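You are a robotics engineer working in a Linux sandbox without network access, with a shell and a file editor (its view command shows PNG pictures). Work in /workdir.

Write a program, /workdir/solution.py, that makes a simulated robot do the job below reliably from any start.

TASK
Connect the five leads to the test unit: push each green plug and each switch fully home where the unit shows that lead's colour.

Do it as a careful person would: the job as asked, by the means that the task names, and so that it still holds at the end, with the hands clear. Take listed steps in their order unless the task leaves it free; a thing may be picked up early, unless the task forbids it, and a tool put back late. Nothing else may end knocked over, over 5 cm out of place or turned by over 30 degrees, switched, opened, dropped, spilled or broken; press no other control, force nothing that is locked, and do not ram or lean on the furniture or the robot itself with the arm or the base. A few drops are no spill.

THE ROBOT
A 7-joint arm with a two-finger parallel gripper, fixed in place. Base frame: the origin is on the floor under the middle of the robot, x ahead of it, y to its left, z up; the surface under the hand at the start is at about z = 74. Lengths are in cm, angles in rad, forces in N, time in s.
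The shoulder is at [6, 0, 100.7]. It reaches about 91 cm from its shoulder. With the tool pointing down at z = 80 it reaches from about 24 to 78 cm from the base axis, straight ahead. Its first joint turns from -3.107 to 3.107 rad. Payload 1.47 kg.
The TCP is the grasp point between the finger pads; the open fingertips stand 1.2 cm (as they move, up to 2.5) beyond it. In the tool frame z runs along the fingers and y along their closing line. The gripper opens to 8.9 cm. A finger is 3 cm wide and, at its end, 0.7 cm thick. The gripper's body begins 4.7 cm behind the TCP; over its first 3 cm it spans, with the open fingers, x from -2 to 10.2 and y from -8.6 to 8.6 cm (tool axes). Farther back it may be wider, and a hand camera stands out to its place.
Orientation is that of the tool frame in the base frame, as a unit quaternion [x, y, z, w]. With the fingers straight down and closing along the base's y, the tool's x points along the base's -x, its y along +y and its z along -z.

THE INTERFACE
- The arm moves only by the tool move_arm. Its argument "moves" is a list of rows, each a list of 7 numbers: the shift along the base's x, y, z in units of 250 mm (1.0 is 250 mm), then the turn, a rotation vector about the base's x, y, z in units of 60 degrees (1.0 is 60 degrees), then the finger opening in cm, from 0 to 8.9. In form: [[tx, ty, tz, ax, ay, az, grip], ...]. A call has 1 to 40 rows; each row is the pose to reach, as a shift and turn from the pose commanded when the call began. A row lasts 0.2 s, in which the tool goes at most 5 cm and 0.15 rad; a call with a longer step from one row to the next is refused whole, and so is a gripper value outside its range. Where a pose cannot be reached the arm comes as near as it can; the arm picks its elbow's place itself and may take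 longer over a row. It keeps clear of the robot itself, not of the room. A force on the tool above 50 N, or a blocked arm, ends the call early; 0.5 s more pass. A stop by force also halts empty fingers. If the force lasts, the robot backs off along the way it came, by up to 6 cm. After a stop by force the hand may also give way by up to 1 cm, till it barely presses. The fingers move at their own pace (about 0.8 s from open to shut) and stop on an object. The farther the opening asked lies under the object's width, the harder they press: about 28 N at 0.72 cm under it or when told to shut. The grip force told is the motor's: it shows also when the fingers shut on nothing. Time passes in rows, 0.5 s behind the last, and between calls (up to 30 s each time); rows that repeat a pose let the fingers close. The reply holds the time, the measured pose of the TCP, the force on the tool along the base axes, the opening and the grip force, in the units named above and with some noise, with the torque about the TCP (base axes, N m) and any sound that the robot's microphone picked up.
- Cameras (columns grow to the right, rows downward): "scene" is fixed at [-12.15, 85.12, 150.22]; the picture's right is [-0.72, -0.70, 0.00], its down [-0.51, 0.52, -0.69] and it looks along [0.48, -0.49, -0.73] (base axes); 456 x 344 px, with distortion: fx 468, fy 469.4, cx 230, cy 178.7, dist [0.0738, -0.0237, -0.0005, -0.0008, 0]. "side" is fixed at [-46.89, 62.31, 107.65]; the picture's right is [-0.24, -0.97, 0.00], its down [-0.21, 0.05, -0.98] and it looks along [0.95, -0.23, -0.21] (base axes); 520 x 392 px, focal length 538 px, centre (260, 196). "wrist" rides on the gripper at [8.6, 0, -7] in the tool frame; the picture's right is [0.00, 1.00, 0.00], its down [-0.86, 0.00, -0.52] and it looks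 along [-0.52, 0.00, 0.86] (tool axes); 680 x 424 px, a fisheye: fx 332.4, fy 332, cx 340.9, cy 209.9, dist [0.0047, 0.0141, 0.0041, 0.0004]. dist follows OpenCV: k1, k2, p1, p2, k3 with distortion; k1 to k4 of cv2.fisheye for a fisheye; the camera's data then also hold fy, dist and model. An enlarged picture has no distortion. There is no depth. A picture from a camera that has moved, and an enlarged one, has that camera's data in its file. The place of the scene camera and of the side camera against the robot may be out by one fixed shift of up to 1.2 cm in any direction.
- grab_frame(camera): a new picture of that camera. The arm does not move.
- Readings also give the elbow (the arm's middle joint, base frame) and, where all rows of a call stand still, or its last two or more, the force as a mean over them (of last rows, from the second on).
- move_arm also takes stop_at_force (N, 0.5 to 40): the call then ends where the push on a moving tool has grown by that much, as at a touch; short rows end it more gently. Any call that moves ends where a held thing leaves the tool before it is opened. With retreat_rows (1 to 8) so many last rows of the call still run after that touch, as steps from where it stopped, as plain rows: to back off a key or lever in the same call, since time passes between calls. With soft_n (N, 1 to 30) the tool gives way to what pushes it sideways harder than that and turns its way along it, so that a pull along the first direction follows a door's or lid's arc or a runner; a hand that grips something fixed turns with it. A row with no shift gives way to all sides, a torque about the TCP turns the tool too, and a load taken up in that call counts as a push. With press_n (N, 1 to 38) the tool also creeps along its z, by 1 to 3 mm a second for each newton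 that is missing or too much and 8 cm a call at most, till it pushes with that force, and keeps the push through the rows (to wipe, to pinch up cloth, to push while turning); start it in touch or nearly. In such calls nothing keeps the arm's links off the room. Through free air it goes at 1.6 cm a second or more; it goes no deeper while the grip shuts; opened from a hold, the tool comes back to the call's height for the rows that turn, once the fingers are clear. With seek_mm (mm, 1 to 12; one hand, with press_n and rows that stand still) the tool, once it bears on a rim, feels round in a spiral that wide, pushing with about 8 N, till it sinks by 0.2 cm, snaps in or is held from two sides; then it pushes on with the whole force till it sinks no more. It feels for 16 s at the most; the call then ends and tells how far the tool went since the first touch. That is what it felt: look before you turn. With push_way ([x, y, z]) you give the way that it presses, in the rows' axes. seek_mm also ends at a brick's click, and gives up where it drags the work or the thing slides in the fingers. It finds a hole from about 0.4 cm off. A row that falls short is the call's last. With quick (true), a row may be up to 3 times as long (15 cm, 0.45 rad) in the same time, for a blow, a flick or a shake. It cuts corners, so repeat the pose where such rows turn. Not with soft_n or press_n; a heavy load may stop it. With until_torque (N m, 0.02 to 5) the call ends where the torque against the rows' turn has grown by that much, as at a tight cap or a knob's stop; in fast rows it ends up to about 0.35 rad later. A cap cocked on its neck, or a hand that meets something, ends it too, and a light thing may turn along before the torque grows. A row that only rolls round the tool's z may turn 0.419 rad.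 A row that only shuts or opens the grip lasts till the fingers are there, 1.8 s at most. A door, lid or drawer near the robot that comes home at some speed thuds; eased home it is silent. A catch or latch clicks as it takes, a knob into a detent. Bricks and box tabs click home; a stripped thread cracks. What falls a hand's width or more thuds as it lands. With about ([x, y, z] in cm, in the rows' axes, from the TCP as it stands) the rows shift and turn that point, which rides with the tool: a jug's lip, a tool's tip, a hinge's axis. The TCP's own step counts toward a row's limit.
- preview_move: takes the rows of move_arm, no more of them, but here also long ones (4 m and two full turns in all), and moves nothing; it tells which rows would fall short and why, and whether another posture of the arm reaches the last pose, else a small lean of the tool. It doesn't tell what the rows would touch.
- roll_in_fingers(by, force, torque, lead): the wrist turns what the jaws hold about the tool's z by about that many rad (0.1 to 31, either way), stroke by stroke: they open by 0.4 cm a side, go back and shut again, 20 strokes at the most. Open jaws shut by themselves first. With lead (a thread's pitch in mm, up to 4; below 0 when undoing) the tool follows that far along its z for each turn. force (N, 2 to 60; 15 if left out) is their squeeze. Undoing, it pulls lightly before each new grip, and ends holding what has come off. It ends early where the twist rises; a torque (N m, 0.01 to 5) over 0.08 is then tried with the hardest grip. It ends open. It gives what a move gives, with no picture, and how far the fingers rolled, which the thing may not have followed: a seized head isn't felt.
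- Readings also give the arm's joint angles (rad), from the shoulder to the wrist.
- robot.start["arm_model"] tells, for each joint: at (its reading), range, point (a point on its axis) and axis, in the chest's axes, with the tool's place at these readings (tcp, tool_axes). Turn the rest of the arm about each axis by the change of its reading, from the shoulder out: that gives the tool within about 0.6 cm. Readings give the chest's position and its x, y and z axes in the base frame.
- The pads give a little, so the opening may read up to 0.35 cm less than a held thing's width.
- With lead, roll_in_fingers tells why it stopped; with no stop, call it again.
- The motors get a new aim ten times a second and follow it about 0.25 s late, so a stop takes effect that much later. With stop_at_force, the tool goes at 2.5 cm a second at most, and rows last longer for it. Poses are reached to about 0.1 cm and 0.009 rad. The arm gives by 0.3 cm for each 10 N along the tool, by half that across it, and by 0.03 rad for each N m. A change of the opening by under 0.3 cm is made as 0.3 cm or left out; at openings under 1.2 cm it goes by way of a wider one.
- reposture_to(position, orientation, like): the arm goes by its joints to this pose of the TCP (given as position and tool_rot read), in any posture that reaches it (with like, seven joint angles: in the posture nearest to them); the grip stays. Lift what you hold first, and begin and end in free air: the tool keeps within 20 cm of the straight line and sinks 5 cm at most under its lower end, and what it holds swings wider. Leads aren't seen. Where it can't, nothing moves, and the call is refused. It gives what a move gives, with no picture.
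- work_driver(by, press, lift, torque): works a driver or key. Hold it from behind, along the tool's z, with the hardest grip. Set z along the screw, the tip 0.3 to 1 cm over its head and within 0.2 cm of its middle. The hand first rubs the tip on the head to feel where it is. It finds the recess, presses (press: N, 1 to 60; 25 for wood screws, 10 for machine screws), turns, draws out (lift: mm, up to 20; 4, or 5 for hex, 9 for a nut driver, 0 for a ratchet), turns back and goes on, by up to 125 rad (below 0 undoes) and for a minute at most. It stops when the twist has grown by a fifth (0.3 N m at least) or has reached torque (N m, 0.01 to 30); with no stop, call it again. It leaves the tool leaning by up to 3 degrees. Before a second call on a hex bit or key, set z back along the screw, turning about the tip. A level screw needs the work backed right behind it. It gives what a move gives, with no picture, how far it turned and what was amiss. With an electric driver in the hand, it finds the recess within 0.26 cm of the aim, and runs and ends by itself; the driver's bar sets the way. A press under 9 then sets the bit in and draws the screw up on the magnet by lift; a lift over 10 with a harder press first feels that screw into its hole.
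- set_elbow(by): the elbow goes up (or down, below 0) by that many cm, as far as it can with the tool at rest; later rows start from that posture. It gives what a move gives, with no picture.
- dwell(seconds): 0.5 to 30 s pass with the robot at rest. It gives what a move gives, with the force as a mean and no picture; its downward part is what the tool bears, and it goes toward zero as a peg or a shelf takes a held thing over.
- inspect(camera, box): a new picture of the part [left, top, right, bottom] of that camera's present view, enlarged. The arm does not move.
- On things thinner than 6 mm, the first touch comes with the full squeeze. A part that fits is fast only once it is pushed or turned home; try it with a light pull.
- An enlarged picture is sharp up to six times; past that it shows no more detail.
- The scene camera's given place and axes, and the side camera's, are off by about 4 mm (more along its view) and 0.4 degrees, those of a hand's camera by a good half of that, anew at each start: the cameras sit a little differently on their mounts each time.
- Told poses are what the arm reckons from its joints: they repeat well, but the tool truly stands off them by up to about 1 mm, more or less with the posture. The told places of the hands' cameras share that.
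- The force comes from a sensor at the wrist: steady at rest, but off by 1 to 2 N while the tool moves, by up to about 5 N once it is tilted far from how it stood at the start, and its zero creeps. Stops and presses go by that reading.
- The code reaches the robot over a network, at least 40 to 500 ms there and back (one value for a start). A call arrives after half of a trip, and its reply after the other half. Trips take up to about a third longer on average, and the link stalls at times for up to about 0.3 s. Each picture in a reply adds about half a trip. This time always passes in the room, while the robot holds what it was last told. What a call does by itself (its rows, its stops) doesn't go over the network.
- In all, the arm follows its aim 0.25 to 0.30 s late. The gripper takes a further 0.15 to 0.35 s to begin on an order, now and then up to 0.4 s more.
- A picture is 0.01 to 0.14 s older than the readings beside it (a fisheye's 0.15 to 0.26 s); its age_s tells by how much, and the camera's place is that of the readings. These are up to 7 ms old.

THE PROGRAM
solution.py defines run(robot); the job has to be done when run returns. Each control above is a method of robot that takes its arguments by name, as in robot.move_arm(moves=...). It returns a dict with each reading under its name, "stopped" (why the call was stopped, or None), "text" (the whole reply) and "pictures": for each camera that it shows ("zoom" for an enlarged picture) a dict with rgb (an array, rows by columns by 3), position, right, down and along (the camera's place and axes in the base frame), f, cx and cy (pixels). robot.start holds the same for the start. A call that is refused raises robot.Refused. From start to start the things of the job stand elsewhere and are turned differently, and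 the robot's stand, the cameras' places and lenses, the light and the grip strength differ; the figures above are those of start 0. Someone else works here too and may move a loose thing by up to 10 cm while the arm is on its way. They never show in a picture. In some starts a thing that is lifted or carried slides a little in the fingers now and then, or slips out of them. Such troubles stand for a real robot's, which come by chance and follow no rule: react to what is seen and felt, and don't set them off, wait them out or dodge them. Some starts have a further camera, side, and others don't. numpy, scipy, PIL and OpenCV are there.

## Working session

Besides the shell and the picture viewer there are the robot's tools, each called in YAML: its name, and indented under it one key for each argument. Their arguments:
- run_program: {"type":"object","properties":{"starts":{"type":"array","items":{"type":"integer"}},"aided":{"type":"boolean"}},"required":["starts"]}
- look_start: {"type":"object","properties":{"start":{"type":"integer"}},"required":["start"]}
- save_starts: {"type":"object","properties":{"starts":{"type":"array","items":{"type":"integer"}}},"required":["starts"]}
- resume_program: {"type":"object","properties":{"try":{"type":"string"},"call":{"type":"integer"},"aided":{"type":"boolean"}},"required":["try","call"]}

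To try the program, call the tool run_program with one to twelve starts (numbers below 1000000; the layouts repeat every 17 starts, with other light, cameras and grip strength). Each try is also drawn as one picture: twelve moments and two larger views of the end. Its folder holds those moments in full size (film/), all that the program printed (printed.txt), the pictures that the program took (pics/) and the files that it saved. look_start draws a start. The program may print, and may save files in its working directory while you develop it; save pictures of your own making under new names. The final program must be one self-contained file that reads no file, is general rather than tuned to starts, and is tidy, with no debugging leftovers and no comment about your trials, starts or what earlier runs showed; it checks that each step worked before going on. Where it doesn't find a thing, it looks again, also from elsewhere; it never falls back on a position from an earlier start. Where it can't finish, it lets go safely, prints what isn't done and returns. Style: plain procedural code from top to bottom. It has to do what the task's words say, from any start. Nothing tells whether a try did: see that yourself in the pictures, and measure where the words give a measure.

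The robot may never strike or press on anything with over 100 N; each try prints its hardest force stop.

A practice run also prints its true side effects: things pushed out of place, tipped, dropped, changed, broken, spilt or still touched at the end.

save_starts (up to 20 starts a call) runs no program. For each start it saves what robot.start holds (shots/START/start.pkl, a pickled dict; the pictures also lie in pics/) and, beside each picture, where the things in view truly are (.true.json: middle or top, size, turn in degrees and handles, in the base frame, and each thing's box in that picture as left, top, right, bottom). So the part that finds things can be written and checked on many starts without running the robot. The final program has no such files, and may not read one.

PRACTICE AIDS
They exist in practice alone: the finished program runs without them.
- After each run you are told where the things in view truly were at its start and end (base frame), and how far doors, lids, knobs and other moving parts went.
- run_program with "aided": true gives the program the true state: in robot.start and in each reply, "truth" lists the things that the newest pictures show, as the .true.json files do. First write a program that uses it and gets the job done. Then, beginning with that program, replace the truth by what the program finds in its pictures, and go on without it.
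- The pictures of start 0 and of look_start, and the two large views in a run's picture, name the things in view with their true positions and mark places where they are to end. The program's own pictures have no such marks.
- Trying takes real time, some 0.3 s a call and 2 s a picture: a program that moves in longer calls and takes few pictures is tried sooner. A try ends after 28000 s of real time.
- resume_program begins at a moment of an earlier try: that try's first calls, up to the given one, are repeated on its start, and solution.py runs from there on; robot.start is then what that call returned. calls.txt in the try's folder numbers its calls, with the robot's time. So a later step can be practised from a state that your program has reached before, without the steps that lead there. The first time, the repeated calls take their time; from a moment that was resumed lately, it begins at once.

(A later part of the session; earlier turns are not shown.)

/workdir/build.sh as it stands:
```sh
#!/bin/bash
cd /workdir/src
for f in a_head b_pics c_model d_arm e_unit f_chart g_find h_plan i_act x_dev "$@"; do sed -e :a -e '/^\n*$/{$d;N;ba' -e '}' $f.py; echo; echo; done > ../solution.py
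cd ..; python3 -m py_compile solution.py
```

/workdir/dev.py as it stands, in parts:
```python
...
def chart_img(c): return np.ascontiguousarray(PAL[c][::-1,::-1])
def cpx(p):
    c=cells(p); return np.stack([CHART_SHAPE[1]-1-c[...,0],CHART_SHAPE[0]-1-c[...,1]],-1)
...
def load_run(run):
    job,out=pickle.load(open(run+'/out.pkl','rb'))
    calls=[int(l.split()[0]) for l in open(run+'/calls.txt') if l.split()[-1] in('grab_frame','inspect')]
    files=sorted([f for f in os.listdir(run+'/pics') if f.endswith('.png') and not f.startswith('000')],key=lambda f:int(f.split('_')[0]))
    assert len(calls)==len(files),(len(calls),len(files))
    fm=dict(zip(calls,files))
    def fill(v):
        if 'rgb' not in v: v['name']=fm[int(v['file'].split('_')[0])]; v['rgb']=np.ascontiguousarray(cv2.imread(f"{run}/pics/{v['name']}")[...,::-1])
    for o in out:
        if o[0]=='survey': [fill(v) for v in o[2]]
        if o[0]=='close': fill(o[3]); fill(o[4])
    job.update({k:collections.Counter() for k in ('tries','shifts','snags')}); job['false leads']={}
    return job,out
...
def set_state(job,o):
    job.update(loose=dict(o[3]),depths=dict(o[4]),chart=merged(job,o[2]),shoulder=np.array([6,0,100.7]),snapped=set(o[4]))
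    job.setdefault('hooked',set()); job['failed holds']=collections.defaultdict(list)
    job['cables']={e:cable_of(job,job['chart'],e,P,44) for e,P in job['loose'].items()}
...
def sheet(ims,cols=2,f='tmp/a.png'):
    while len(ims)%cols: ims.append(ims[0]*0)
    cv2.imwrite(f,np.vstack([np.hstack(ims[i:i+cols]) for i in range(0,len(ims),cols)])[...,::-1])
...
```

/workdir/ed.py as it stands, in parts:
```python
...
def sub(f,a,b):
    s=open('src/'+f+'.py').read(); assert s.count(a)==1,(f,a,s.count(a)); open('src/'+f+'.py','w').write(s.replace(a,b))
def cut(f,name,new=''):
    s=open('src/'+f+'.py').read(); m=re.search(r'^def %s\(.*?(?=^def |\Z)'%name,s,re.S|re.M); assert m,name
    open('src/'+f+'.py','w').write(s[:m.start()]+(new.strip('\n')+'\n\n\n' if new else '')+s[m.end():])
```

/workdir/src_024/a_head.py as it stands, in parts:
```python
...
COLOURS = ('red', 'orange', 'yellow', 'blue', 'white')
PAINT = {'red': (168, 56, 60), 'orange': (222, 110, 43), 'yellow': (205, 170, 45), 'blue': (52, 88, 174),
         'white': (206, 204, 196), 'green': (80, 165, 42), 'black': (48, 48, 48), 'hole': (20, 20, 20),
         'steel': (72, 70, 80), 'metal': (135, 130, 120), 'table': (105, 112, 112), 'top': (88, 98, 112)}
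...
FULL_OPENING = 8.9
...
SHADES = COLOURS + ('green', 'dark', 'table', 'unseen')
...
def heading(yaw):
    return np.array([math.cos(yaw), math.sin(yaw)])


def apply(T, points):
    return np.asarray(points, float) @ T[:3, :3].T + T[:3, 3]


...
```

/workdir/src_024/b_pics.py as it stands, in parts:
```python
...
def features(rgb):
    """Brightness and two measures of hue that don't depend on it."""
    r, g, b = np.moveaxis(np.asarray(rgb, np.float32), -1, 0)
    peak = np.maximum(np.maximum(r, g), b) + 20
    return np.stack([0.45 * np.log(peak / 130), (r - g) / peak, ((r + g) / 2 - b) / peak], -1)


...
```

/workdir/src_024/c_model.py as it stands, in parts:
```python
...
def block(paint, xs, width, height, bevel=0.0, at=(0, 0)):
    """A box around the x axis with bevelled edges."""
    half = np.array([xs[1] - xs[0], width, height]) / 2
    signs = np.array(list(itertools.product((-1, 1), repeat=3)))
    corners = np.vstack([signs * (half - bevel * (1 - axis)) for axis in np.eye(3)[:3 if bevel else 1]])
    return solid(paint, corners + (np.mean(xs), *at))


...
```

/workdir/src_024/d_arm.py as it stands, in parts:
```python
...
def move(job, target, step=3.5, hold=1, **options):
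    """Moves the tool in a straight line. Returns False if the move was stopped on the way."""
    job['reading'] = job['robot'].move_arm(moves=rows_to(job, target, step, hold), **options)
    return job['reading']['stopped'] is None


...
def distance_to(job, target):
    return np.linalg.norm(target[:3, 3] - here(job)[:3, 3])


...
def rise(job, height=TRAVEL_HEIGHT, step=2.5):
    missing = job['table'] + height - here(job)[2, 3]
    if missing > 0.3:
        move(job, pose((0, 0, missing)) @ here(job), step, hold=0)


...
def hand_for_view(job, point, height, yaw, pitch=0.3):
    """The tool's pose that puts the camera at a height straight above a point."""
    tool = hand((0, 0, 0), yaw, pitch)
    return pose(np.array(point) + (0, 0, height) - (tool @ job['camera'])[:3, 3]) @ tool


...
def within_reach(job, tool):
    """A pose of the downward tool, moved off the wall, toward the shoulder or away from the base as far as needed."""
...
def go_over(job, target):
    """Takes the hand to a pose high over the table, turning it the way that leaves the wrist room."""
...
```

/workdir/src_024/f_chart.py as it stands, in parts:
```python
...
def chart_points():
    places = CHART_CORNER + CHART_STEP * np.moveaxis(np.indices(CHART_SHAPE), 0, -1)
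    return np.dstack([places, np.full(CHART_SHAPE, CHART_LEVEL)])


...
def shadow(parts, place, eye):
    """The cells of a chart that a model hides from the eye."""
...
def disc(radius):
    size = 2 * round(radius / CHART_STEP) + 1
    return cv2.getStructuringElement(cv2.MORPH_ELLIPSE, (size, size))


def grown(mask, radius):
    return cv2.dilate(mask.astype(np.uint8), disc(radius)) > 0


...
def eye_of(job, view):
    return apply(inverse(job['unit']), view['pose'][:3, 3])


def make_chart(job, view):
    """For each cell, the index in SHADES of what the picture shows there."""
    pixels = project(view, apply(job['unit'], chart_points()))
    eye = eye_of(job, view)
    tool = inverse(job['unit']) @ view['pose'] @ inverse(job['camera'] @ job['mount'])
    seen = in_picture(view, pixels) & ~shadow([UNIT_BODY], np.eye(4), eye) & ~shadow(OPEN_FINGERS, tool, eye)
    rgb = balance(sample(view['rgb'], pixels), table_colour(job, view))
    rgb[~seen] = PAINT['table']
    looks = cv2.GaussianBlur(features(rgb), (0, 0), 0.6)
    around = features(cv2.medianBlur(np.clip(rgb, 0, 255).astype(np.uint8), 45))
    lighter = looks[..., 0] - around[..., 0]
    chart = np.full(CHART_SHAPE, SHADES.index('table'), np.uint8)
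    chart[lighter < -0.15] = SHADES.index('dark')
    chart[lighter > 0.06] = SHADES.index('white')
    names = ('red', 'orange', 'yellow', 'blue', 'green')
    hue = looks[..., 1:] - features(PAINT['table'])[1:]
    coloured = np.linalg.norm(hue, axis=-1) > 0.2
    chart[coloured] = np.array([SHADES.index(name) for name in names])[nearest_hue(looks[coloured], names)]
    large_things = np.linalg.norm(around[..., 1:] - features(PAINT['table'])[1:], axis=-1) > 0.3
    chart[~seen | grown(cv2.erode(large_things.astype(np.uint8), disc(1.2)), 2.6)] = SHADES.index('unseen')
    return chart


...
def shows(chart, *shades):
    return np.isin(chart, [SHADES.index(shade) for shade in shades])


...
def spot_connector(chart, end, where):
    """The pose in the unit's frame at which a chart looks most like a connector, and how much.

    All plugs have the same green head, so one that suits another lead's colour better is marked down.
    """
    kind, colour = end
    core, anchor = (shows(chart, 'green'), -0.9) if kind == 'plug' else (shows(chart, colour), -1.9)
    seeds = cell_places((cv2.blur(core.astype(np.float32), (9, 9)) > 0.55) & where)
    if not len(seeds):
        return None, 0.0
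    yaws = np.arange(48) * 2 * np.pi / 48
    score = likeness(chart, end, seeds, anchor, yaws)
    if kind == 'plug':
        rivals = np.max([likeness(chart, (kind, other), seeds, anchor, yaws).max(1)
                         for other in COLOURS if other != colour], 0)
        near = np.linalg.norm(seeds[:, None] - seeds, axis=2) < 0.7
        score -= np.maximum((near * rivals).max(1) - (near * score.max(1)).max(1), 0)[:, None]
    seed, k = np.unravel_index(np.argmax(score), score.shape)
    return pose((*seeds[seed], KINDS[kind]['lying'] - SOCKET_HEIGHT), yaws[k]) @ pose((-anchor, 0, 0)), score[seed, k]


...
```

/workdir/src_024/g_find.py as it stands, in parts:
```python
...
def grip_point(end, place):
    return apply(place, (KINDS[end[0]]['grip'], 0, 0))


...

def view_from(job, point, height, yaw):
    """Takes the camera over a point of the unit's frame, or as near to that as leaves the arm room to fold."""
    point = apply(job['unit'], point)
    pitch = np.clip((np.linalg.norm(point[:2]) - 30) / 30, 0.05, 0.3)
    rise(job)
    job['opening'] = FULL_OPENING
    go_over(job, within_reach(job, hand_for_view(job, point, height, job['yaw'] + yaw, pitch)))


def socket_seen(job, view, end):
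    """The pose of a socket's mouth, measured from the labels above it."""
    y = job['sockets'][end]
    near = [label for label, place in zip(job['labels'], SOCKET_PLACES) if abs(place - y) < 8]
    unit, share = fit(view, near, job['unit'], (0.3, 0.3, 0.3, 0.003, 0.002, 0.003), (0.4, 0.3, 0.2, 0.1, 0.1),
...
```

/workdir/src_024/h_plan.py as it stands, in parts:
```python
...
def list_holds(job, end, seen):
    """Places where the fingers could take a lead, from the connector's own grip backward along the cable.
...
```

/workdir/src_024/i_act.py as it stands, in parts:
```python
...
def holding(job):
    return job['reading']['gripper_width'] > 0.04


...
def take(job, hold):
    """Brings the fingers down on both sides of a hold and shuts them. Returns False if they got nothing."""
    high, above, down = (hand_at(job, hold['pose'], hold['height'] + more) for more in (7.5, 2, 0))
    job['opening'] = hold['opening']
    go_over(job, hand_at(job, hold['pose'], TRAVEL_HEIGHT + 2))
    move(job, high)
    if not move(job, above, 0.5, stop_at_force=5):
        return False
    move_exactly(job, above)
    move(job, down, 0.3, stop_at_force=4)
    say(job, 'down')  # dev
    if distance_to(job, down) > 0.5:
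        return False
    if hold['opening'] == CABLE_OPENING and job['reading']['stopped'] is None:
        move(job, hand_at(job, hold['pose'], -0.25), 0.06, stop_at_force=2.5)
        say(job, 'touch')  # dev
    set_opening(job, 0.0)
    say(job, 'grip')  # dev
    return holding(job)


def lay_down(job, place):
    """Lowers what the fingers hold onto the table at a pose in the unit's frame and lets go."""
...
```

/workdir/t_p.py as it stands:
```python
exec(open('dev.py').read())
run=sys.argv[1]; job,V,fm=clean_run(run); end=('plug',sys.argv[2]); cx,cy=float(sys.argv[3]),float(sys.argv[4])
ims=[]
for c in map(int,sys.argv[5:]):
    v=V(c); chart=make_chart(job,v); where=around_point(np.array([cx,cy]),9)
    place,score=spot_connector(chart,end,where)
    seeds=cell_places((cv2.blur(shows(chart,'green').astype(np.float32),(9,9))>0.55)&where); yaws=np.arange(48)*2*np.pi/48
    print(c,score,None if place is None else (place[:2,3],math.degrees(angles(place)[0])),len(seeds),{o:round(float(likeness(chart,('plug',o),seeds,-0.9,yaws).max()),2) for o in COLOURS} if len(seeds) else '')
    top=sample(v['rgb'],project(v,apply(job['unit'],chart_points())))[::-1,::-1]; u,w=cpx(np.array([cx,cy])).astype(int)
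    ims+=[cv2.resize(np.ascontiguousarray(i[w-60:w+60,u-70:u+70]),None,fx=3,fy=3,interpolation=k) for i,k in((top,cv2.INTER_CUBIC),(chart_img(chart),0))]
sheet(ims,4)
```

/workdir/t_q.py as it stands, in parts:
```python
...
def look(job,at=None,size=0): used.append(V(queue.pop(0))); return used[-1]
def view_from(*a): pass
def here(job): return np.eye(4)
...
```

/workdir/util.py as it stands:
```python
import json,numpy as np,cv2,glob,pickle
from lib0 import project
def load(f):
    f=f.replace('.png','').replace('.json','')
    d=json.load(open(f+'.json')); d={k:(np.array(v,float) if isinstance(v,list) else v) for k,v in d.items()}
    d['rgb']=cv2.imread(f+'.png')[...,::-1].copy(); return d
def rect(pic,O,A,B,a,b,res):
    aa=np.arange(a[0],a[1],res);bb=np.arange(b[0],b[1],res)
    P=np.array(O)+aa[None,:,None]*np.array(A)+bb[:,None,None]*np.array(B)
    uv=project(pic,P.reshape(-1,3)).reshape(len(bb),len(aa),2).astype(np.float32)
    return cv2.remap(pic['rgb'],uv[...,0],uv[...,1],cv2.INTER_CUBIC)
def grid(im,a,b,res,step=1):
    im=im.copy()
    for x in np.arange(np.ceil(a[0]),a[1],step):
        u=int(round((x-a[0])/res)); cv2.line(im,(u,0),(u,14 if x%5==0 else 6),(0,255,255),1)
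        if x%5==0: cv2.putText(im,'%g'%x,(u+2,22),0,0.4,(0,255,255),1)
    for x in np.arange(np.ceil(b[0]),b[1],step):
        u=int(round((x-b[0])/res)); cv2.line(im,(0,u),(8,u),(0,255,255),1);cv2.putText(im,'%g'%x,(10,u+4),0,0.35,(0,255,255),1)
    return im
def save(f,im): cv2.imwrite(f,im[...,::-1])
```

View /workdir/tmp/a.png

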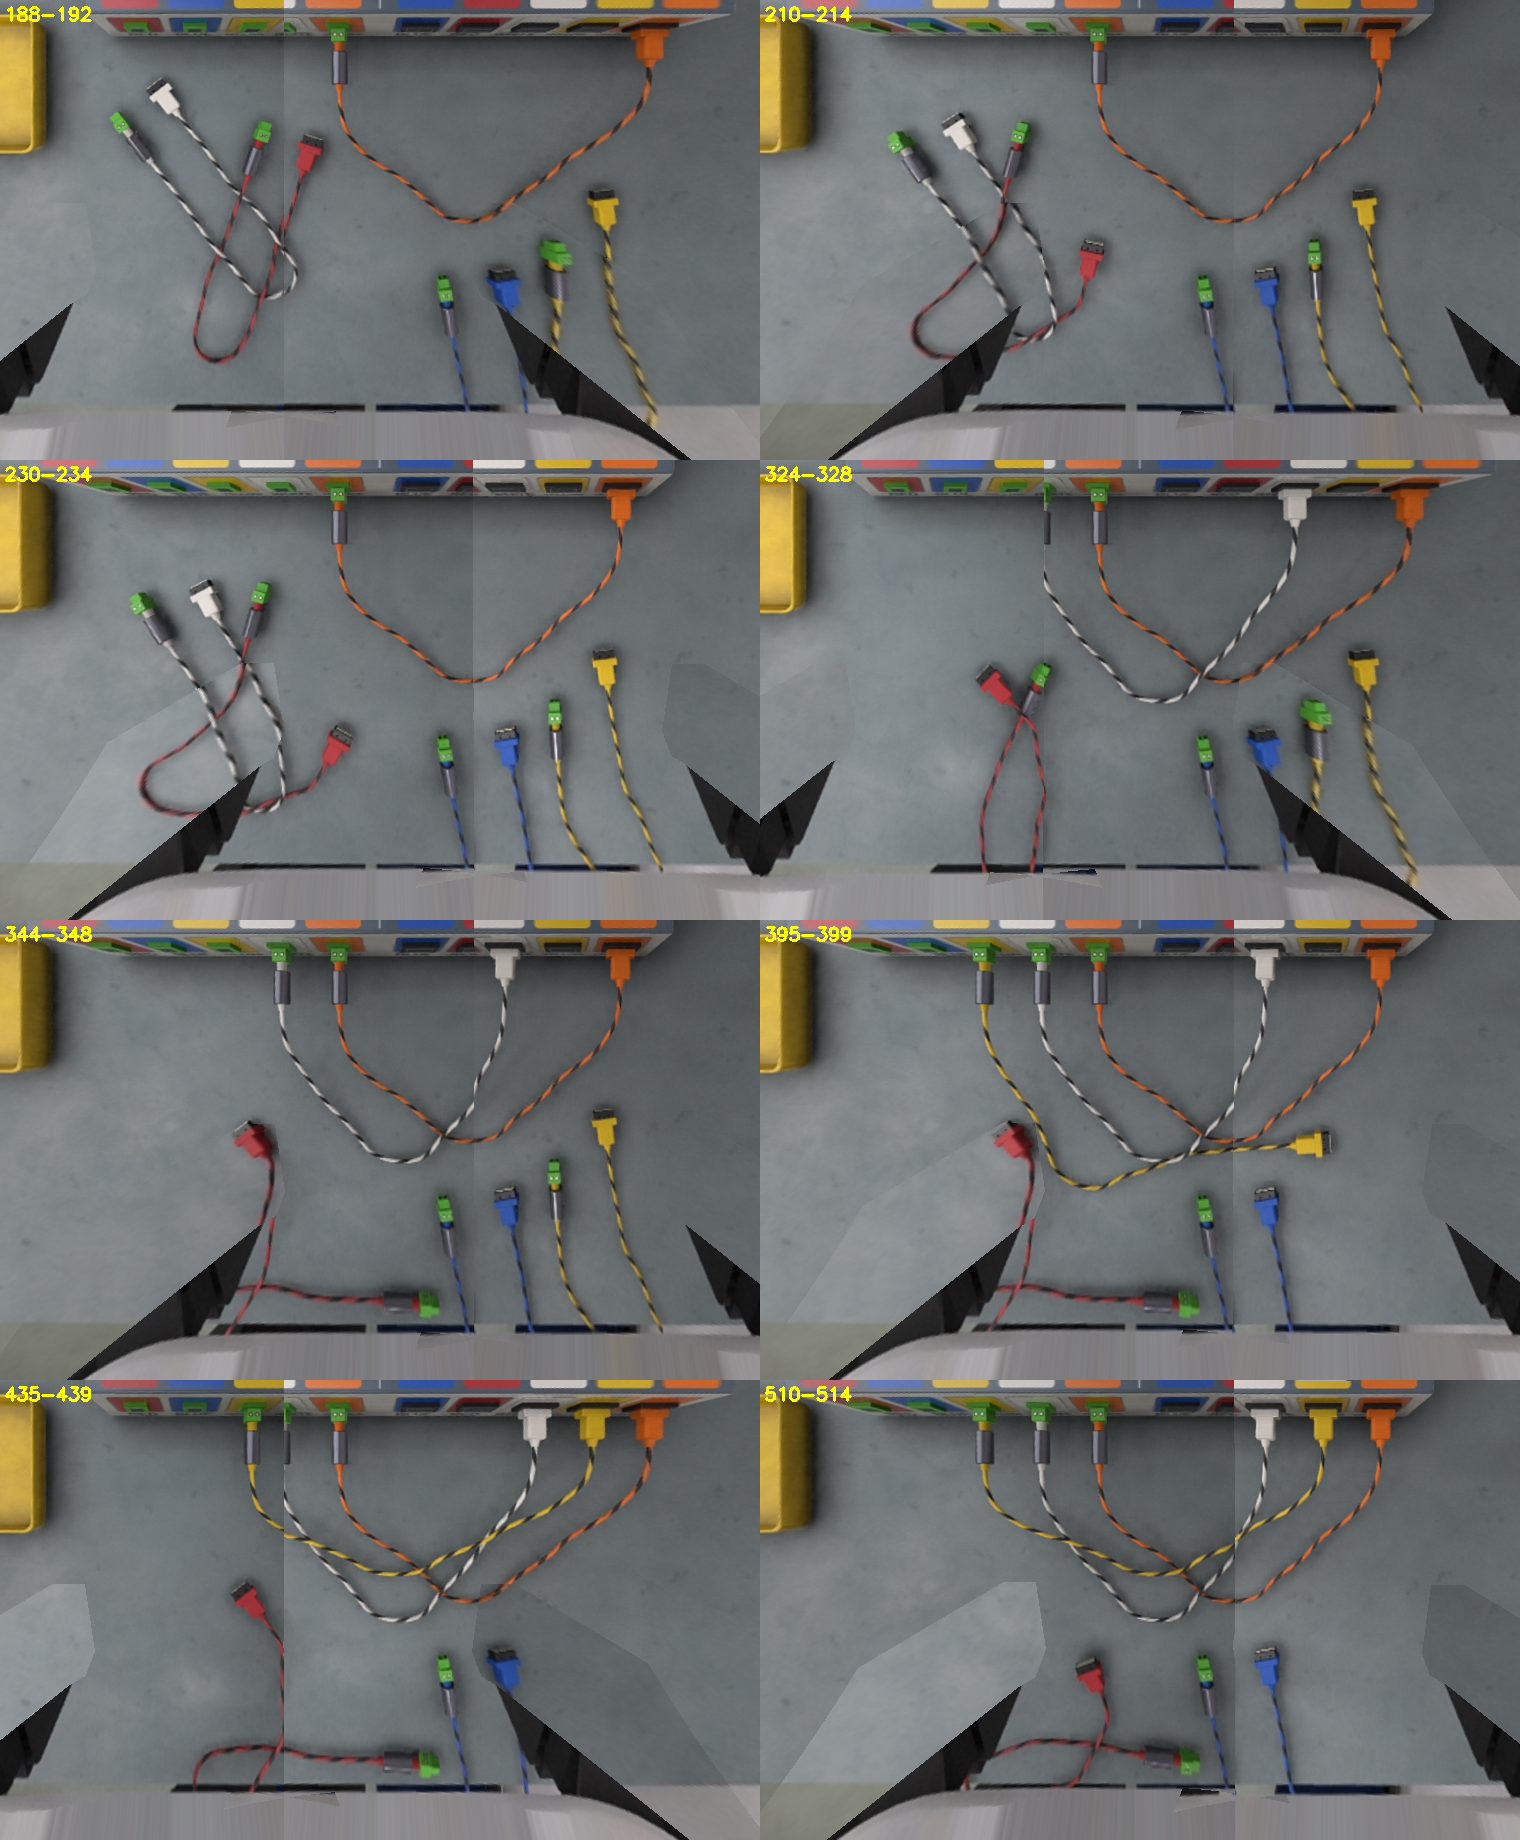

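```bash
cd /workdir; python3 t_q.py runs/024_start89 323 && python3 -c "
import cv2; im=cv2.imread('tmp/a.png'); cv2.imwrite('tmp/b.png',im[150:520,150:650])"
```

```text
in ['Wp', 'Op', 'Ws', 'Os'] Rp(-20 11 -22° 0.70) Bp(-28 -6 -15° 0.32) Yp(-24 -18 7° 0.61) Bs(-26 -13 15° 0.52) Ys(-19 -23 7° 0.73) Rs(-20 13 38° 0.72)
    order rby 0.0
Rp 1.0 0.9542682926829268 [-19.973  10.717  -3.303] [-24.76    0.277  -0.108]
[(np.float64(3.6), np.float64(0.06), np.float64(0.15)), (np.float64(4.1), np.float64(0.06), np.float64(0.16)), (np.float64(4.6), np.float64(0.06), np.float64(0.17)), (np.float64(5.1), np.float64(0.06), np.float64(0.18)), (np.float64(5.6), np.float64(0.06), np.float64(0.2)), (np.float64(6.1), np.float64(0.04), np.float64(0.19)), (np.float64(6.6), np.float64(0.0), np.float64(0.15)), (np.float64(7.1), np.float64(0.28), np.float64(0.4)), (np.float64(7.6), np.float64(0.17), np.float64(0.3)), (np.float64(8.1), np.float64(0.0), np.float64(0.13)), (np.float64(8.6), np.float64(0.0), np.float64(0.14)), (np.float64(9.1), np.float64(0.0), np.float64(0.14)), (np.float64(9.6), np.float64(0.0), np.float64(0.14)), (np.float64(10.1), np.float64(0.0), np.float64(0.15)), (np.float64(10.6), np.float64(0.0), np.float64(0.16)), (np.float64(11.1), np.float64(0.0), np.float64(0.17)), (np.float64(11.6), np.float64(0.0), np.float64(0.17)), (np.float64(12.1), np.float64(0.0), np.float64(0.18)), (np.float64(12.6), np.float64(0.0), np.float64(0.19)), (np.float64(13.1), np.float64(0.0), np.float64(0.2)), (np.float64(13.6), np.float64(0.0), np.float64(0.2)), (np.float64(14.1), np.float64(0.0), np.float64(0.21)), (np.float64(14.6), np.float64(0.0), np.float64(0.22)), (np.float64(15.1), np.float64(0.0), np.float64(0.23)), (np.float64(15.6), np.float64(0.0), np.float64(0.23)), (np.float64(16.1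), np.float64(0.0), np.float64(0.24)), (np.float64(16.6), np.float64(0.0), np.float64(0.25)), (np.float64(17.1), np.float64(0.0), np.float64(0.26)), (np.float64(17.6), np.float64(0.0), np.float64(0.26))]
hold 8.099999999999996 [-24.034  12.637] -23.564041124517818 goal [-29.767  16.654] -35.02319702713429
```

```bash
cd /workdir; cat > solution.py <<'EOF'
def run(robot):
    print(robot.start['text'])
    robot.grab_frame(camera='wrist')
    robot.grab_frame(camera='scene')
EOF
```

```text
(no output)
```

resume_program:
  try: "024_start89"
  call: 339

```text
start 89: the program ran to its end; ended at 695 s after 2 calls; force stops 0; side effects: none; picture: runs/025_start89/film.png
truly, at the start (base frame, cm): white test lead middle [31.1, 36.9, 74.4]; white lead plug middle [30.1, 49.3, 74.7], turned -7.0 degrees; white lead switch middle [35.2, 49.7, 74.5], turned -7.0 degrees; red test lead middle [28.2, 31.9, 74.3]; red lead plug middle [37.9, 39.7, 74.7], turned -63.0 degrees; red lead switch middle [41.1, 35.7, 74.5], turned -63.0 degrees; orange test lead middle [42.9, 26.2, 74.3]; orange lead plug middle [48.7, 37.2, 74.7], turned -40.0 degrees; orange lead switch middle [53.2, 34.8, 74.5], turned -40.0 degrees; blue test lead middle [44.8, 15.8, 74.3]; blue lead plug middle [51.6, 26.2, 74.7], turned -45.0 degrees; blue lead switch middle [55.9, 23.4, 74.5], turned -45.0 degrees; yellow test lead middle [51.1, 8.4, 74.3]; yellow lead plug middle [59.2, 17.9, 74.7], turned -53.0 degrees; yellow lead switch middle [63.1, 14.5, 74.5], turned -53.0 degrees
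truly, at the end (base frame, cm): white test lead middle [47.1, 27.9, 75.9]; white lead plug middle [46.9, 43.4, 78.0], turned -45.0 degrees; white lead switch middle [63.2, 28.6, 78.1], turned -45.0 degrees; red test lead middle [24.3, 24.4, 75.6]; red lead plug middle [32.2, 12.4, 74.7], turned -139.0 degrees; red lead switch middle [32.4, 34.9, 74.5], turned -6.0 degrees; orange test lead middle [53.1, 23.2, 75.9]; orange lead plug middle [50.5, 39.8, 78.0], turned -44.0 degrees; orange lead switch middle [70.3, 21.5, 78.0], turned -45.0 degrees; blue test lead middle [36.1, 3.0, 73.4]; blue lead plug middle [40.3, 15.0, 74.7], turned -36.0 degrees; blue lead switch middle [45.8, 12.0, 74.5], turned -35.0 degrees; yellow test lead middle [48.3, -0.3, 74.2]; yellow lead plug middle [50.6, 10.0, 74.7], turned -42.0 degrees; yellow lead switch middle [58.4, 10.8, 74.5], turned -38.0 degrees; yellow tray middle [24.0, 62.9, 75.2], turned -45.0 degrees
time_s: 694.1
position: [32.89, 32.94, 77.89]
tool_rot: [0.984, 0.176, 0.031, -0.008]
wrist_force: [-0.1, 0.1, 0.3]
mean force: [-0.1, 0.11, 0.33]
torque: [0.0, -0.03, 0.01]
gripper_width: 2.81
grip_force: 0.1
joint angles: [0.929, 0.182, -0.035, 2.466, -0.049, 0.438, 0.585]
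elbow: [12.4, 8.3, 128.58]
joints allow a turn about the tool's z of: [2.618, -4.363]
chest position: [0.03, -0.01, 100.69]
chest axes: [[1.0, 0.0, 0.0], [0.0, 1.0, 0.0], [0.0, 0.0, 1.0]]
```

resume_program:
  try: "024_start89"
  call: 338

```text
start 89: the program ran to its end; ended at 692 s after 2 calls; force stops 0; side effects: pair red plug is still touched; pair red is still touched; picture: runs/026_start89/film.png
truly, at the start (base frame, cm): white test lead middle [31.1, 36.9, 74.4]; white lead plug middle [30.1, 49.3, 74.7], turned -7.0 degrees; white lead switch middle [35.2, 49.7, 74.5], turned -7.0 degrees; red test lead middle [28.2, 31.9, 74.3]; red lead plug middle [37.9, 39.7, 74.7], turned -63.0 degrees; red lead switch middle [41.1, 35.7, 74.5], turned -63.0 degrees; orange test lead middle [42.9, 26.2, 74.3]; orange lead plug middle [48.7, 37.2, 74.7], turned -40.0 degrees; orange lead switch middle [53.2, 34.8, 74.5], turned -40.0 degrees; blue test lead middle [44.8, 15.8, 74.3]; blue lead plug middle [51.6, 26.2, 74.7], turned -45.0 degrees; blue lead switch middle [55.9, 23.4, 74.5], turned -45.0 degrees; yellow test lead middle [51.1, 8.4, 74.3]; yellow lead plug middle [59.2, 17.9, 74.7], turned -53.0 degrees; yellow lead switch middle [63.1, 14.5, 74.5], turned -53.0 degrees
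truly, at the end (base frame, cm): white test lead middle [47.0, 28.0, 75.9]; white lead plug middle [46.9, 43.4, 78.0], turned -45.0 degrees; white lead switch middle [63.2, 28.6, 78.1], turned -45.0 degrees; red test lead middle [23.3, 26.6, 75.2]; red lead plug middle [33.6, 32.9, 74.8], turned -76.0 degrees; red lead switch middle [32.1, 35.1, 75.2], turned -8.0 degrees; orange test lead middle [53.1, 23.2, 75.9]; orange lead plug middle [50.5, 39.8, 78.0], turned -44.0 degrees; orange lead switch middle [70.3, 21.5, 78.0], turned -45.0 degrees; blue test lead middle [36.1, 3.0, 73.4]; blue lead plug middle [40.3, 15.0, 74.7], turned -36.0 degrees; blue lead switch middle [45.8, 12.0, 74.5], turned -35.0 degrees; yellow test lead middle [48.3, -0.3, 74.2]; yellow lead plug middle [50.6, 10.0, 74.7], turned -42.0 degrees; yellow lead switch middle [58.4, 10.8, 74.5], turned -38.0 degrees; yellow tray middle [24.0, 62.9, 75.2], turned -45.0 degrees
time_s: 691.0
position: [32.9, 32.95, 77.91]
tool_rot: [0.984, 0.176, 0.031, -0.008]
wrist_force: [-1.4, 1.1, 12.5]
mean force: [-0.78, 0.87, 7.48]
torque: [-0.03, 0.14, -0.01]
gripper_width: 0.0
grip_force: 20.7
joint angles: [0.929, 0.182, -0.037, 2.464, -0.049, 0.438, 0.583]
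elbow: [12.4, 8.3, 128.58]
joints allow a turn about the tool's z of: [3.142, -4.363]
chest position: [0.02, -0.02, 100.69]
chest axes: [[1.0, 0.0, 0.0002], [0.0, 1.0, 0.0001], [-0.0002, -0.0001, 1.0]]
```

```bash
cd /workdir; ls runs/026_start89/pics; python3 - <<'EOF'
import cv2,glob,numpy as np
f=sorted(glob.glob('runs/026_start89/pics/*wrist.png'))[-1]
a=cv2.imread(f)[120:380,200:480]; a=cv2.resize(a,None,fx=2.3,fy=2.3,interpolation=cv2.INTER_CUBIC)
z=[f for f in glob.glob('runs/024_start89/pics/*zoom.png')]; z.sort(key=lambda f:int(f.split('/')[-1].split('_')[0]))
b=cv2.resize(cv2.imread(z[13]),(a.shape[0],a.shape[0]))
cv2.imwrite('tmp/a.png',np.hstack([b,a]))
EOF
```

```text
386_wrist.json
386_wrist.png
387_scene.json
387_scene.png
```

View /workdir/tmp/a.png

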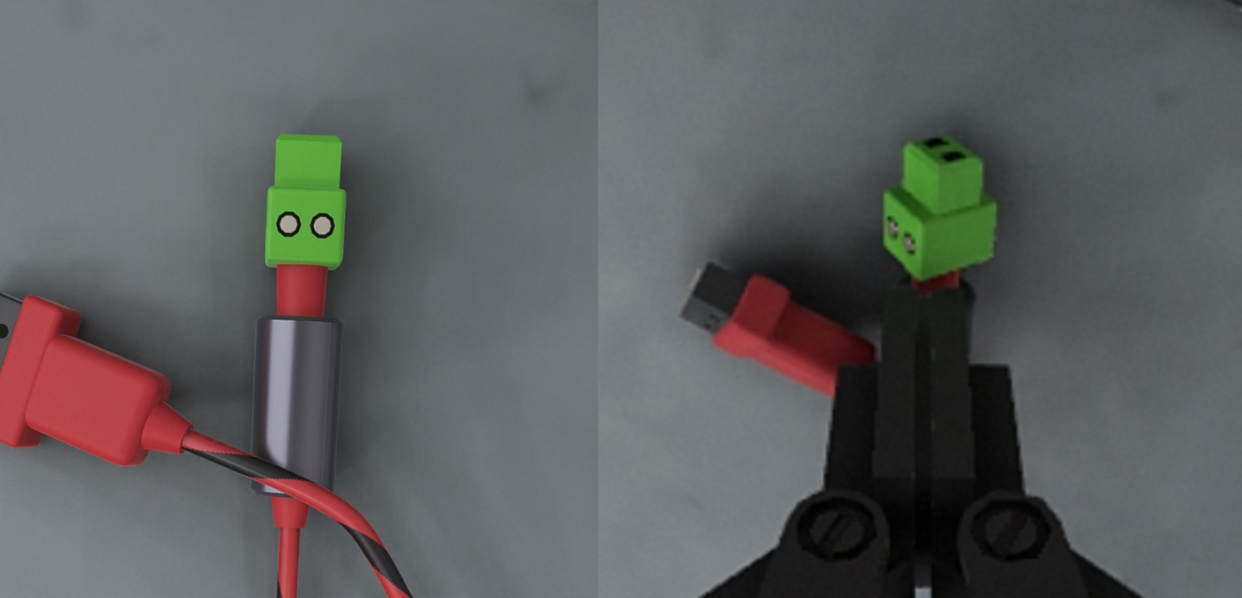

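```bash
cd /workdir; sed -n 91,150p runs/024_start85/calls.txt | awk '{printf "%s:%.1f:%s ", $1,$2-t,substr($4,1,1); t=$2}'; echo; python3 t_q.py runs/024_start85 103 | cut -c1-900 | sed 's/np.float64//g' && python3 -c "
import cv2; im=cv2.imread('tmp/a.png'); cv2.imwrite('tmp/a.png',cv2.resize(im[120:460,350:800],None,fx=1.6,fy=1.6))"
```

```text
91:162.1:g 92:0.3:i 93:2.3:m 94:1.2:m 95:3.2:m 96:1.0:m 97:1.0:m 98:1.7:m 99:1.6:m 100:1.2:m 101:1.8:m 102:0.1:g 103:2.2:m 104:0.1:g 105:2.2:m 106:0.1:g 107:8.8:m 108:0.1:g 109:0.3:i 110:2.1:m 111:1.2:m 112:3.2:m 113:1.0:m 114:2.2:m 115:1.6:m 116:2.2:m 117:2.2:m 118:1.4:m 119:2.2:m 120:0.1:g 121:2.2:m 122:0.0:g 123:2.3:m 124:0.0:g 125:8.5:m 126:0.1:g 127:0.2:i 128:2.2:m 129:1.2:m 130:3.0:m 131:1.0:m 132:1.0:m 133:1.0:m 134:2.2:m 135:1.8:m 136:2.0:m 137:1.5:m 138:1.9:m 139:1.8:m 140:2.2:m 141:1.4:m 142:2.2:m 143:0.1:g 144:2.2:m 145:0.1:g 146:2.2:m 147:0.1:g 148:7.6:m 149:0.0:g 150:0.3:i 
in [] Rp(-12 14 -8° 0.74) Wp(-5 25 -8° 0.72) Op(-11 -1 22° 0.75) Bs(-23 -12 7° 0.80) Rs(-12 8 -8° 0.74) Ws(-5 20 -8° 0.71) Ys(-18 -24 0° 0.74) Os(-10 -6 15° 0.74) Bp(-26 -10 15° 0.78) Yp(-24 -17 -15° 0.80)
    order owrby 3.2199999999999998 Bs 2
Bs 0.9916666666666666 0.845771144278607 [-22.888 -11.956  -3.385] [16.971 -0.736  4.853]
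[((3.4), (0.0), (0.09)), ((4.0), (0.0), (0.1)), ((4.4), (0.0), (0.12)), ((5.0), (0.82), (0.92)), ((5.4), (0.62), (0.72)), ((6.0), (0.55), (0.66)), ((6.4), (0.56), (0.67)), ((7.0), (0.47), (0.59))]
hold 3.45 [-22.895 -11.929] 14.885553179712847 goal [-26.639 -13.337] 20.615131131021073
```

View /workdir/tmp/a.png

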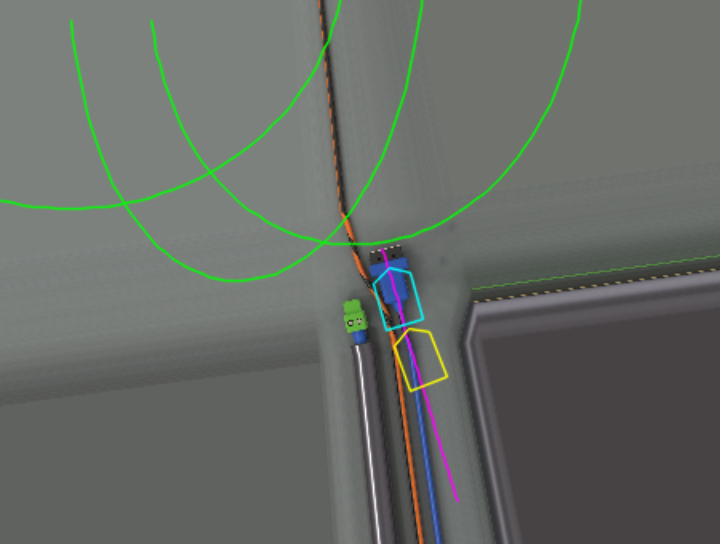

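```bash
cd /workdir; python3 - <<'EOF'
import glob,re,numpy as np
D=[]
for f in glob.glob('runs/0[12][3469]_*/log.txt'):
    L=open(f).read().split('\n')
    for i,l in enumerate(L):
        if l.strip().startswith('down'):
            z=float(re.search(r'\[(.*?)\]',l).group(1).split()[2]); st=not l.rstrip().endswith(tuple('0123456789'))
            g=[x for x in L[i+1:i+3] if x.strip().startswith('grip')]
            w=float(g[0].split(' w ')[1].split()[0]) if g else None
            Fz=float(re.findall(r'\[(.*?)\]',g[0])[1].split(',')[2]) if g else None
            D.append((z,st,w,Fz,f[5:16],L[i-1].split()[:2]))
z=np.array([d[0] for d in D if not d[1]]); print(len(D),np.percentile(z,[0,1,10,50,90,99,100]))
for d in D:
    if d[1] or d[2] is None or d[2]<0.1 or d[3]>6: print(d)
EOF
```

```text
646 [-1.27  -1.227 -1.18  -1.11  -1.04   6.391 38.96 ]
(-0.66, True, 0.0, 0.3, '019_start54', ['DRAW', 'Ws'])
(-0.6, False, 0.0, 3.9, '023_start68', ['CONNECT', 'Rs'])
(-0.0, True, None, None, '023_start67', ['DRAW', 'Os'])
(-0.87, True, 1.59, 0.1, '016_start34', ['CONNECT', 'Os'])
(-0.7, True, 1.32, 0.0, '019_start52', ['CONNECT', 'Rp'])
(-1.05, True, 1.6, 0.6, '019_start60', ['DRAW', 'Bs'])
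(-0.76, True, 0.0, 3.7, '016_start50', ['CONNECT', 'Bs'])
(-0.73, True, 0.0, 3.3, '016_start50', ['CONNECT', 'Bs'])
(-0.67, True, 0.0, 2.2, '016_start50', ['CONNECT', 'Bs'])
(-0.7, True, 0.0, 1.6, '016_start49', ['CONNECT', 'Ws'])
(-0.5, True, None, None, '019_start55', ['DRAW', 'Rp'])
(38.96, False, None, None, '019_start55', ['loose'])
(36.79, False, None, None, '019_start55', ['loose'])
(34.85, False, None, None, '019_start55', ['loose'])
(32.89, False, None, None, '019_start55', ['loose'])
(29.73, False, None, None, '019_start55', ['loose'])
(27.98, False, None, None, '019_start55', ['PROUD', 'Wp'])
(-0.71, True, 0.0, 1.8, '016_start47', ['CONNECT', 'Os'])
(-0.71, True, 0.0, 3.2, '016_start35', ['CONNECT', 'Bs'])
(-0.63, True, None, None, '016_start35', ['CONNECT', 'Bs'])
(-0.67, True, 0.0, 2.8, '016_start35', ['CONNECT', 'Ys'])
(-0.56, True, None, None, '019_start57', ['CONNECT', 'Op'])
(6.4, False, None, None, '019_start56', ['CONNECT', 'Rs'])
(6.27, False, None, None, '019_start56', ['CONNECT', 'Rs'])
(6.33, False, None, None, '019_start56', ['DRAW', 'Rs'])
(6.34, False, None, None, '019_start56', ['DRAW', 'Rs'])
(6.21, False, None, None, '019_start56', ['DRAW', 'Rs'])
(6.29, False, None, None, '019_start56', ['DRAW', 'Rs'])
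(6.31, False, None, None, '019_start56', ['DRAW', 'Rs'])
(6.37, False, None, None, '019_start56', ['DRAW', 'Rs'])
(6.37, False, None, None, '019_start56', ['DRAW', 'Rs'])
(6.35, False, None, None, '019_start56', ['DRAW', 'Rs'])
```

```bash
cd /workdir; cat > fix2.py <<'EOF'
from ed import *
cut('g_find','view_from','''
def view_from(job, point, height, yaw):
    """Takes the camera over a point of the unit's frame, or as near to that as leaves the arm room to fold.

    Near the base the hand leans less, so that the camera looks farther back; it goes ahead to make up for that.
    """
    point, yaw = apply(job['unit'], point), job['yaw'] + yaw
    pitch = np.clip((np.linalg.norm(point[:2]) - 30) / 30, 0.05, 0.3)
    point[:2] += height * math.tan(0.3 - pitch) * heading(yaw)
    rise(job)
    job['opening'] = FULL_OPENING
    go_over(job, within_reach(job, hand_for_view(job, point, height, yaw, pitch)))
''')
sub('f_chart',"""    large_things = np.linalg.norm(around[..., 1:] - features(PAINT['table'])[1:], axis=-1) > 0.3
    chart[~seen | grown(cv2.erode(large_things.astype(np.uint8), disc(1.2)), 2.6)] = SHADES.index('unseen')
""","""    large_things = coloured & (np.linalg.norm(around[..., 1:] - features(PAINT['table'])[1:], axis=-1) > 0.3)
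    chart[~seen | grown(cv2.erode(large_things.astype(np.uint8), disc(1.3)), 2.7)] = SHADES.index('unseen')
""")
sub('i_act',"""    if distance_to(job, down) > 0.5:
        return False
""","""    if distance_to(job, down) > 0.5 or here(job)[2, 3] - down[2, 3] > 0.25:
        return False
""")
sub('i_act',"""    say(job, 'grip')  # dev
    return holding(job)
""","""    say(job, 'grip')  # dev
    if not holding(job):
        move(job, above, 0.3)
    return holding(job)
""")
sub('i_act','''    """Brings the fingers down on both sides of a hold and shuts them. Returns False if they got nothing."""
''','''    """Brings the fingers down on both sides of a hold and shuts them. Returns False if they got nothing.

    Fingers that shut on top of a round connector would squeeze it away, so they shut only when all the way down.
    """
''')
sub('h_plan',"""    if kind == 'plug':
        own |= shows(chart, 'green', 'white') & grown(outline, 0.35)
""","""    if kind == 'plug':
        own &= ~shadow([block(None, (-5.2, -3.1), 1.2, 0.6)], place, seen['eye'])
        own |= shows(chart, 'green', 'white') & grown(outline, 0.35)
""")
EOF
python3 fix2.py; ./build.sh
cat > t_b.py <<'EOF'
exec(open('dev.py').read())
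new={k:globals()[k] for k in('make_chart','list_holds')}
old={}; g=dict(globals()); exec(open('src_024/f_chart.py').read()+'\n'+open('src_024/h_plan.py').read(),g)
n=0
for run in sys.argv[1:]:
    job,out=load_run(run)
    for o in out:
        if o[0]=='survey':
            set_state(job,o) if any(p[0]=='close' and p[1]==o[1] and p[2][0]=='plug' for p in out) else None
            if o[1]%4==1:
              for v in o[2]:
                a,b=g['make_chart'](job,v),make_chart(job,v); P=chart_points(); m=(P[...,0]>-35)&(P[...,0]<0)
                lost=(shows(a,'unseen')&shows(b,*COLOURS,'green')&m)
                if lost.sum()>150: print(run[5:],o[1],v['name'],'now coloured',lost.sum(),P[lost].mean(0)[:2],np.bincount(b[lost]))
        if o[0]=='close' and o[2][0]=='plug':
            seen={'place':o[5],'chart':make_chart(job,o[3]),'eye':eye_of(job,o[3])}; n+=1
            a,b=g['list_holds'](job,o[2],seen)[0]['clutter'],list_holds(job,o[2],seen)[0]['clutter']
            if abs(a-b)>0.005: print(run[5:],o[1],tag(o[2]),o[4]['name'],round(a,2),round(b,2))
print(n)
EOF
ls -d runs/023_* | xargs -P 6 -n 2 python3 t_b.py; python3 t_q.py runs/024_start89 323 | sed 's/np.float64//g' | cut -c1-300;  python3 t_p.py runs/024_start81 orange -24 -7 676 687
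```

```text
14
15
15
16
16
023_start67 9 215_wrist.png now coloured 1191 [-24.931  -7.593] [  0 812 169   0   0 210]
023_start67 13 325_wrist.png now coloured 1165 [-25.015  -7.341] [  0 800 124   0   0 241]
023_start67 13 329_wrist.png now coloured 351 [-27.289  -8.544] [  0   5  53   0 118 175]
15
in ['Wp', 'Op', 'Ws', 'Os'] Rp(-20 11 -22° 0.70) Bp(-28 -6 -15° 0.32) Yp(-24 -18 7° 0.61) Bs(-26 -13 15° 0.52) Ys(-19 -23 7° 0.73) Rs(-20 13 38° 0.72)
    order rby 0.0
Rp 1.0 0.9542682926829268 [-19.973  10.717  -3.303] [-24.76    0.277  -0.108]
[((3.6), (0.06), (0.15)), ((4.1), (0.06), (0.16)), ((4.6), (0.06), (0.17)), ((5.1), (0.06), (0.18)), ((5.6), (0.06), (0.2)), ((6.1), (0.04), (0.19)), ((6.6), (0.0), (0.15)), ((7.1), (0.28), (0.4)), ((7.6), (0.17), (0.3)), ((8.1), (0.0), (0.13)), ((8.6), (0.0), (0.14)), ((9.1), (0.0), (0.14)), ((9.6)
hold 8.099999999999996 [-24.034  12.637] -23.564041124517818 goal [-29.767  16.654] -35.02319702713429
676 0.9280303030303031 (array([-27.55 ,  -1.821]), 59.99999999999999) 95 {'red': 0.43, 'orange': 0.93, 'yellow': 0.55, 'blue': 0.36, 'white': 0.4}
687 0.9386363636363636 (array([-27.55 ,  -1.821]), 59.99999999999999) 94 {'red': 0.45, 'orange': 0.94, 'yellow': 0.57, 'blue': 0.36, 'white': 0.36}
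```

```bash
cd /workdir; cat >> t_q.py <<'EOF'
u,w=cpx(grip_point(end,seen['place'])).astype(int); cab,top,_=job['dev']
sl=shadow([block(None,(-5.2,-3.1),1.2,0.6)],seen['place'],seen['eye'])
c=chart_img(seen['chart']); m=np.dstack([cab,top,sl]).astype(np.uint8)[::-1,::-1]*255
sheet([cv2.resize(np.ascontiguousarray(i[w-45:w+45,u-45:u+45]),None,fx=4,fy=4,interpolation=0) for i in (im,c,m)],3)
EOF
python3 t_q.py runs/024_start89 323 >/dev/null
```

```text
(no output)
```

View /workdir/tmp/a.png

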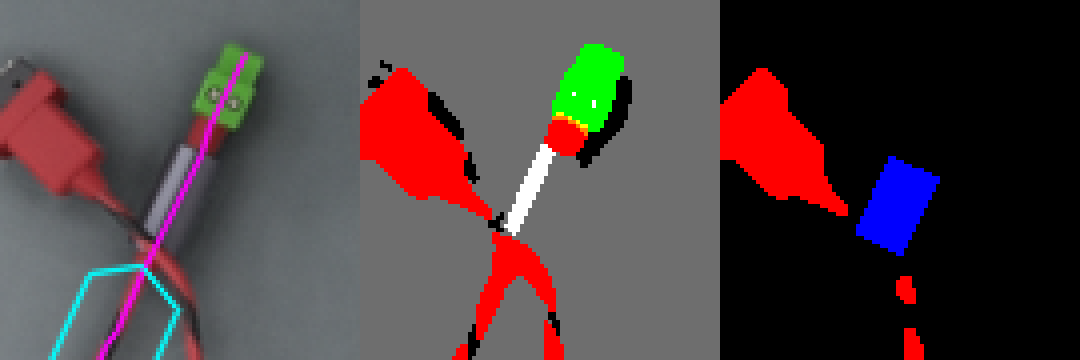

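```bash
cd /workdir; ./build.sh; sed -i "s/job\['false leads'\]={}/job['looked in vain']=collections.defaultdict(lambda:np.zeros(CHART_SHAPE,bool))/" dev.py
```

```text
(no output)
```

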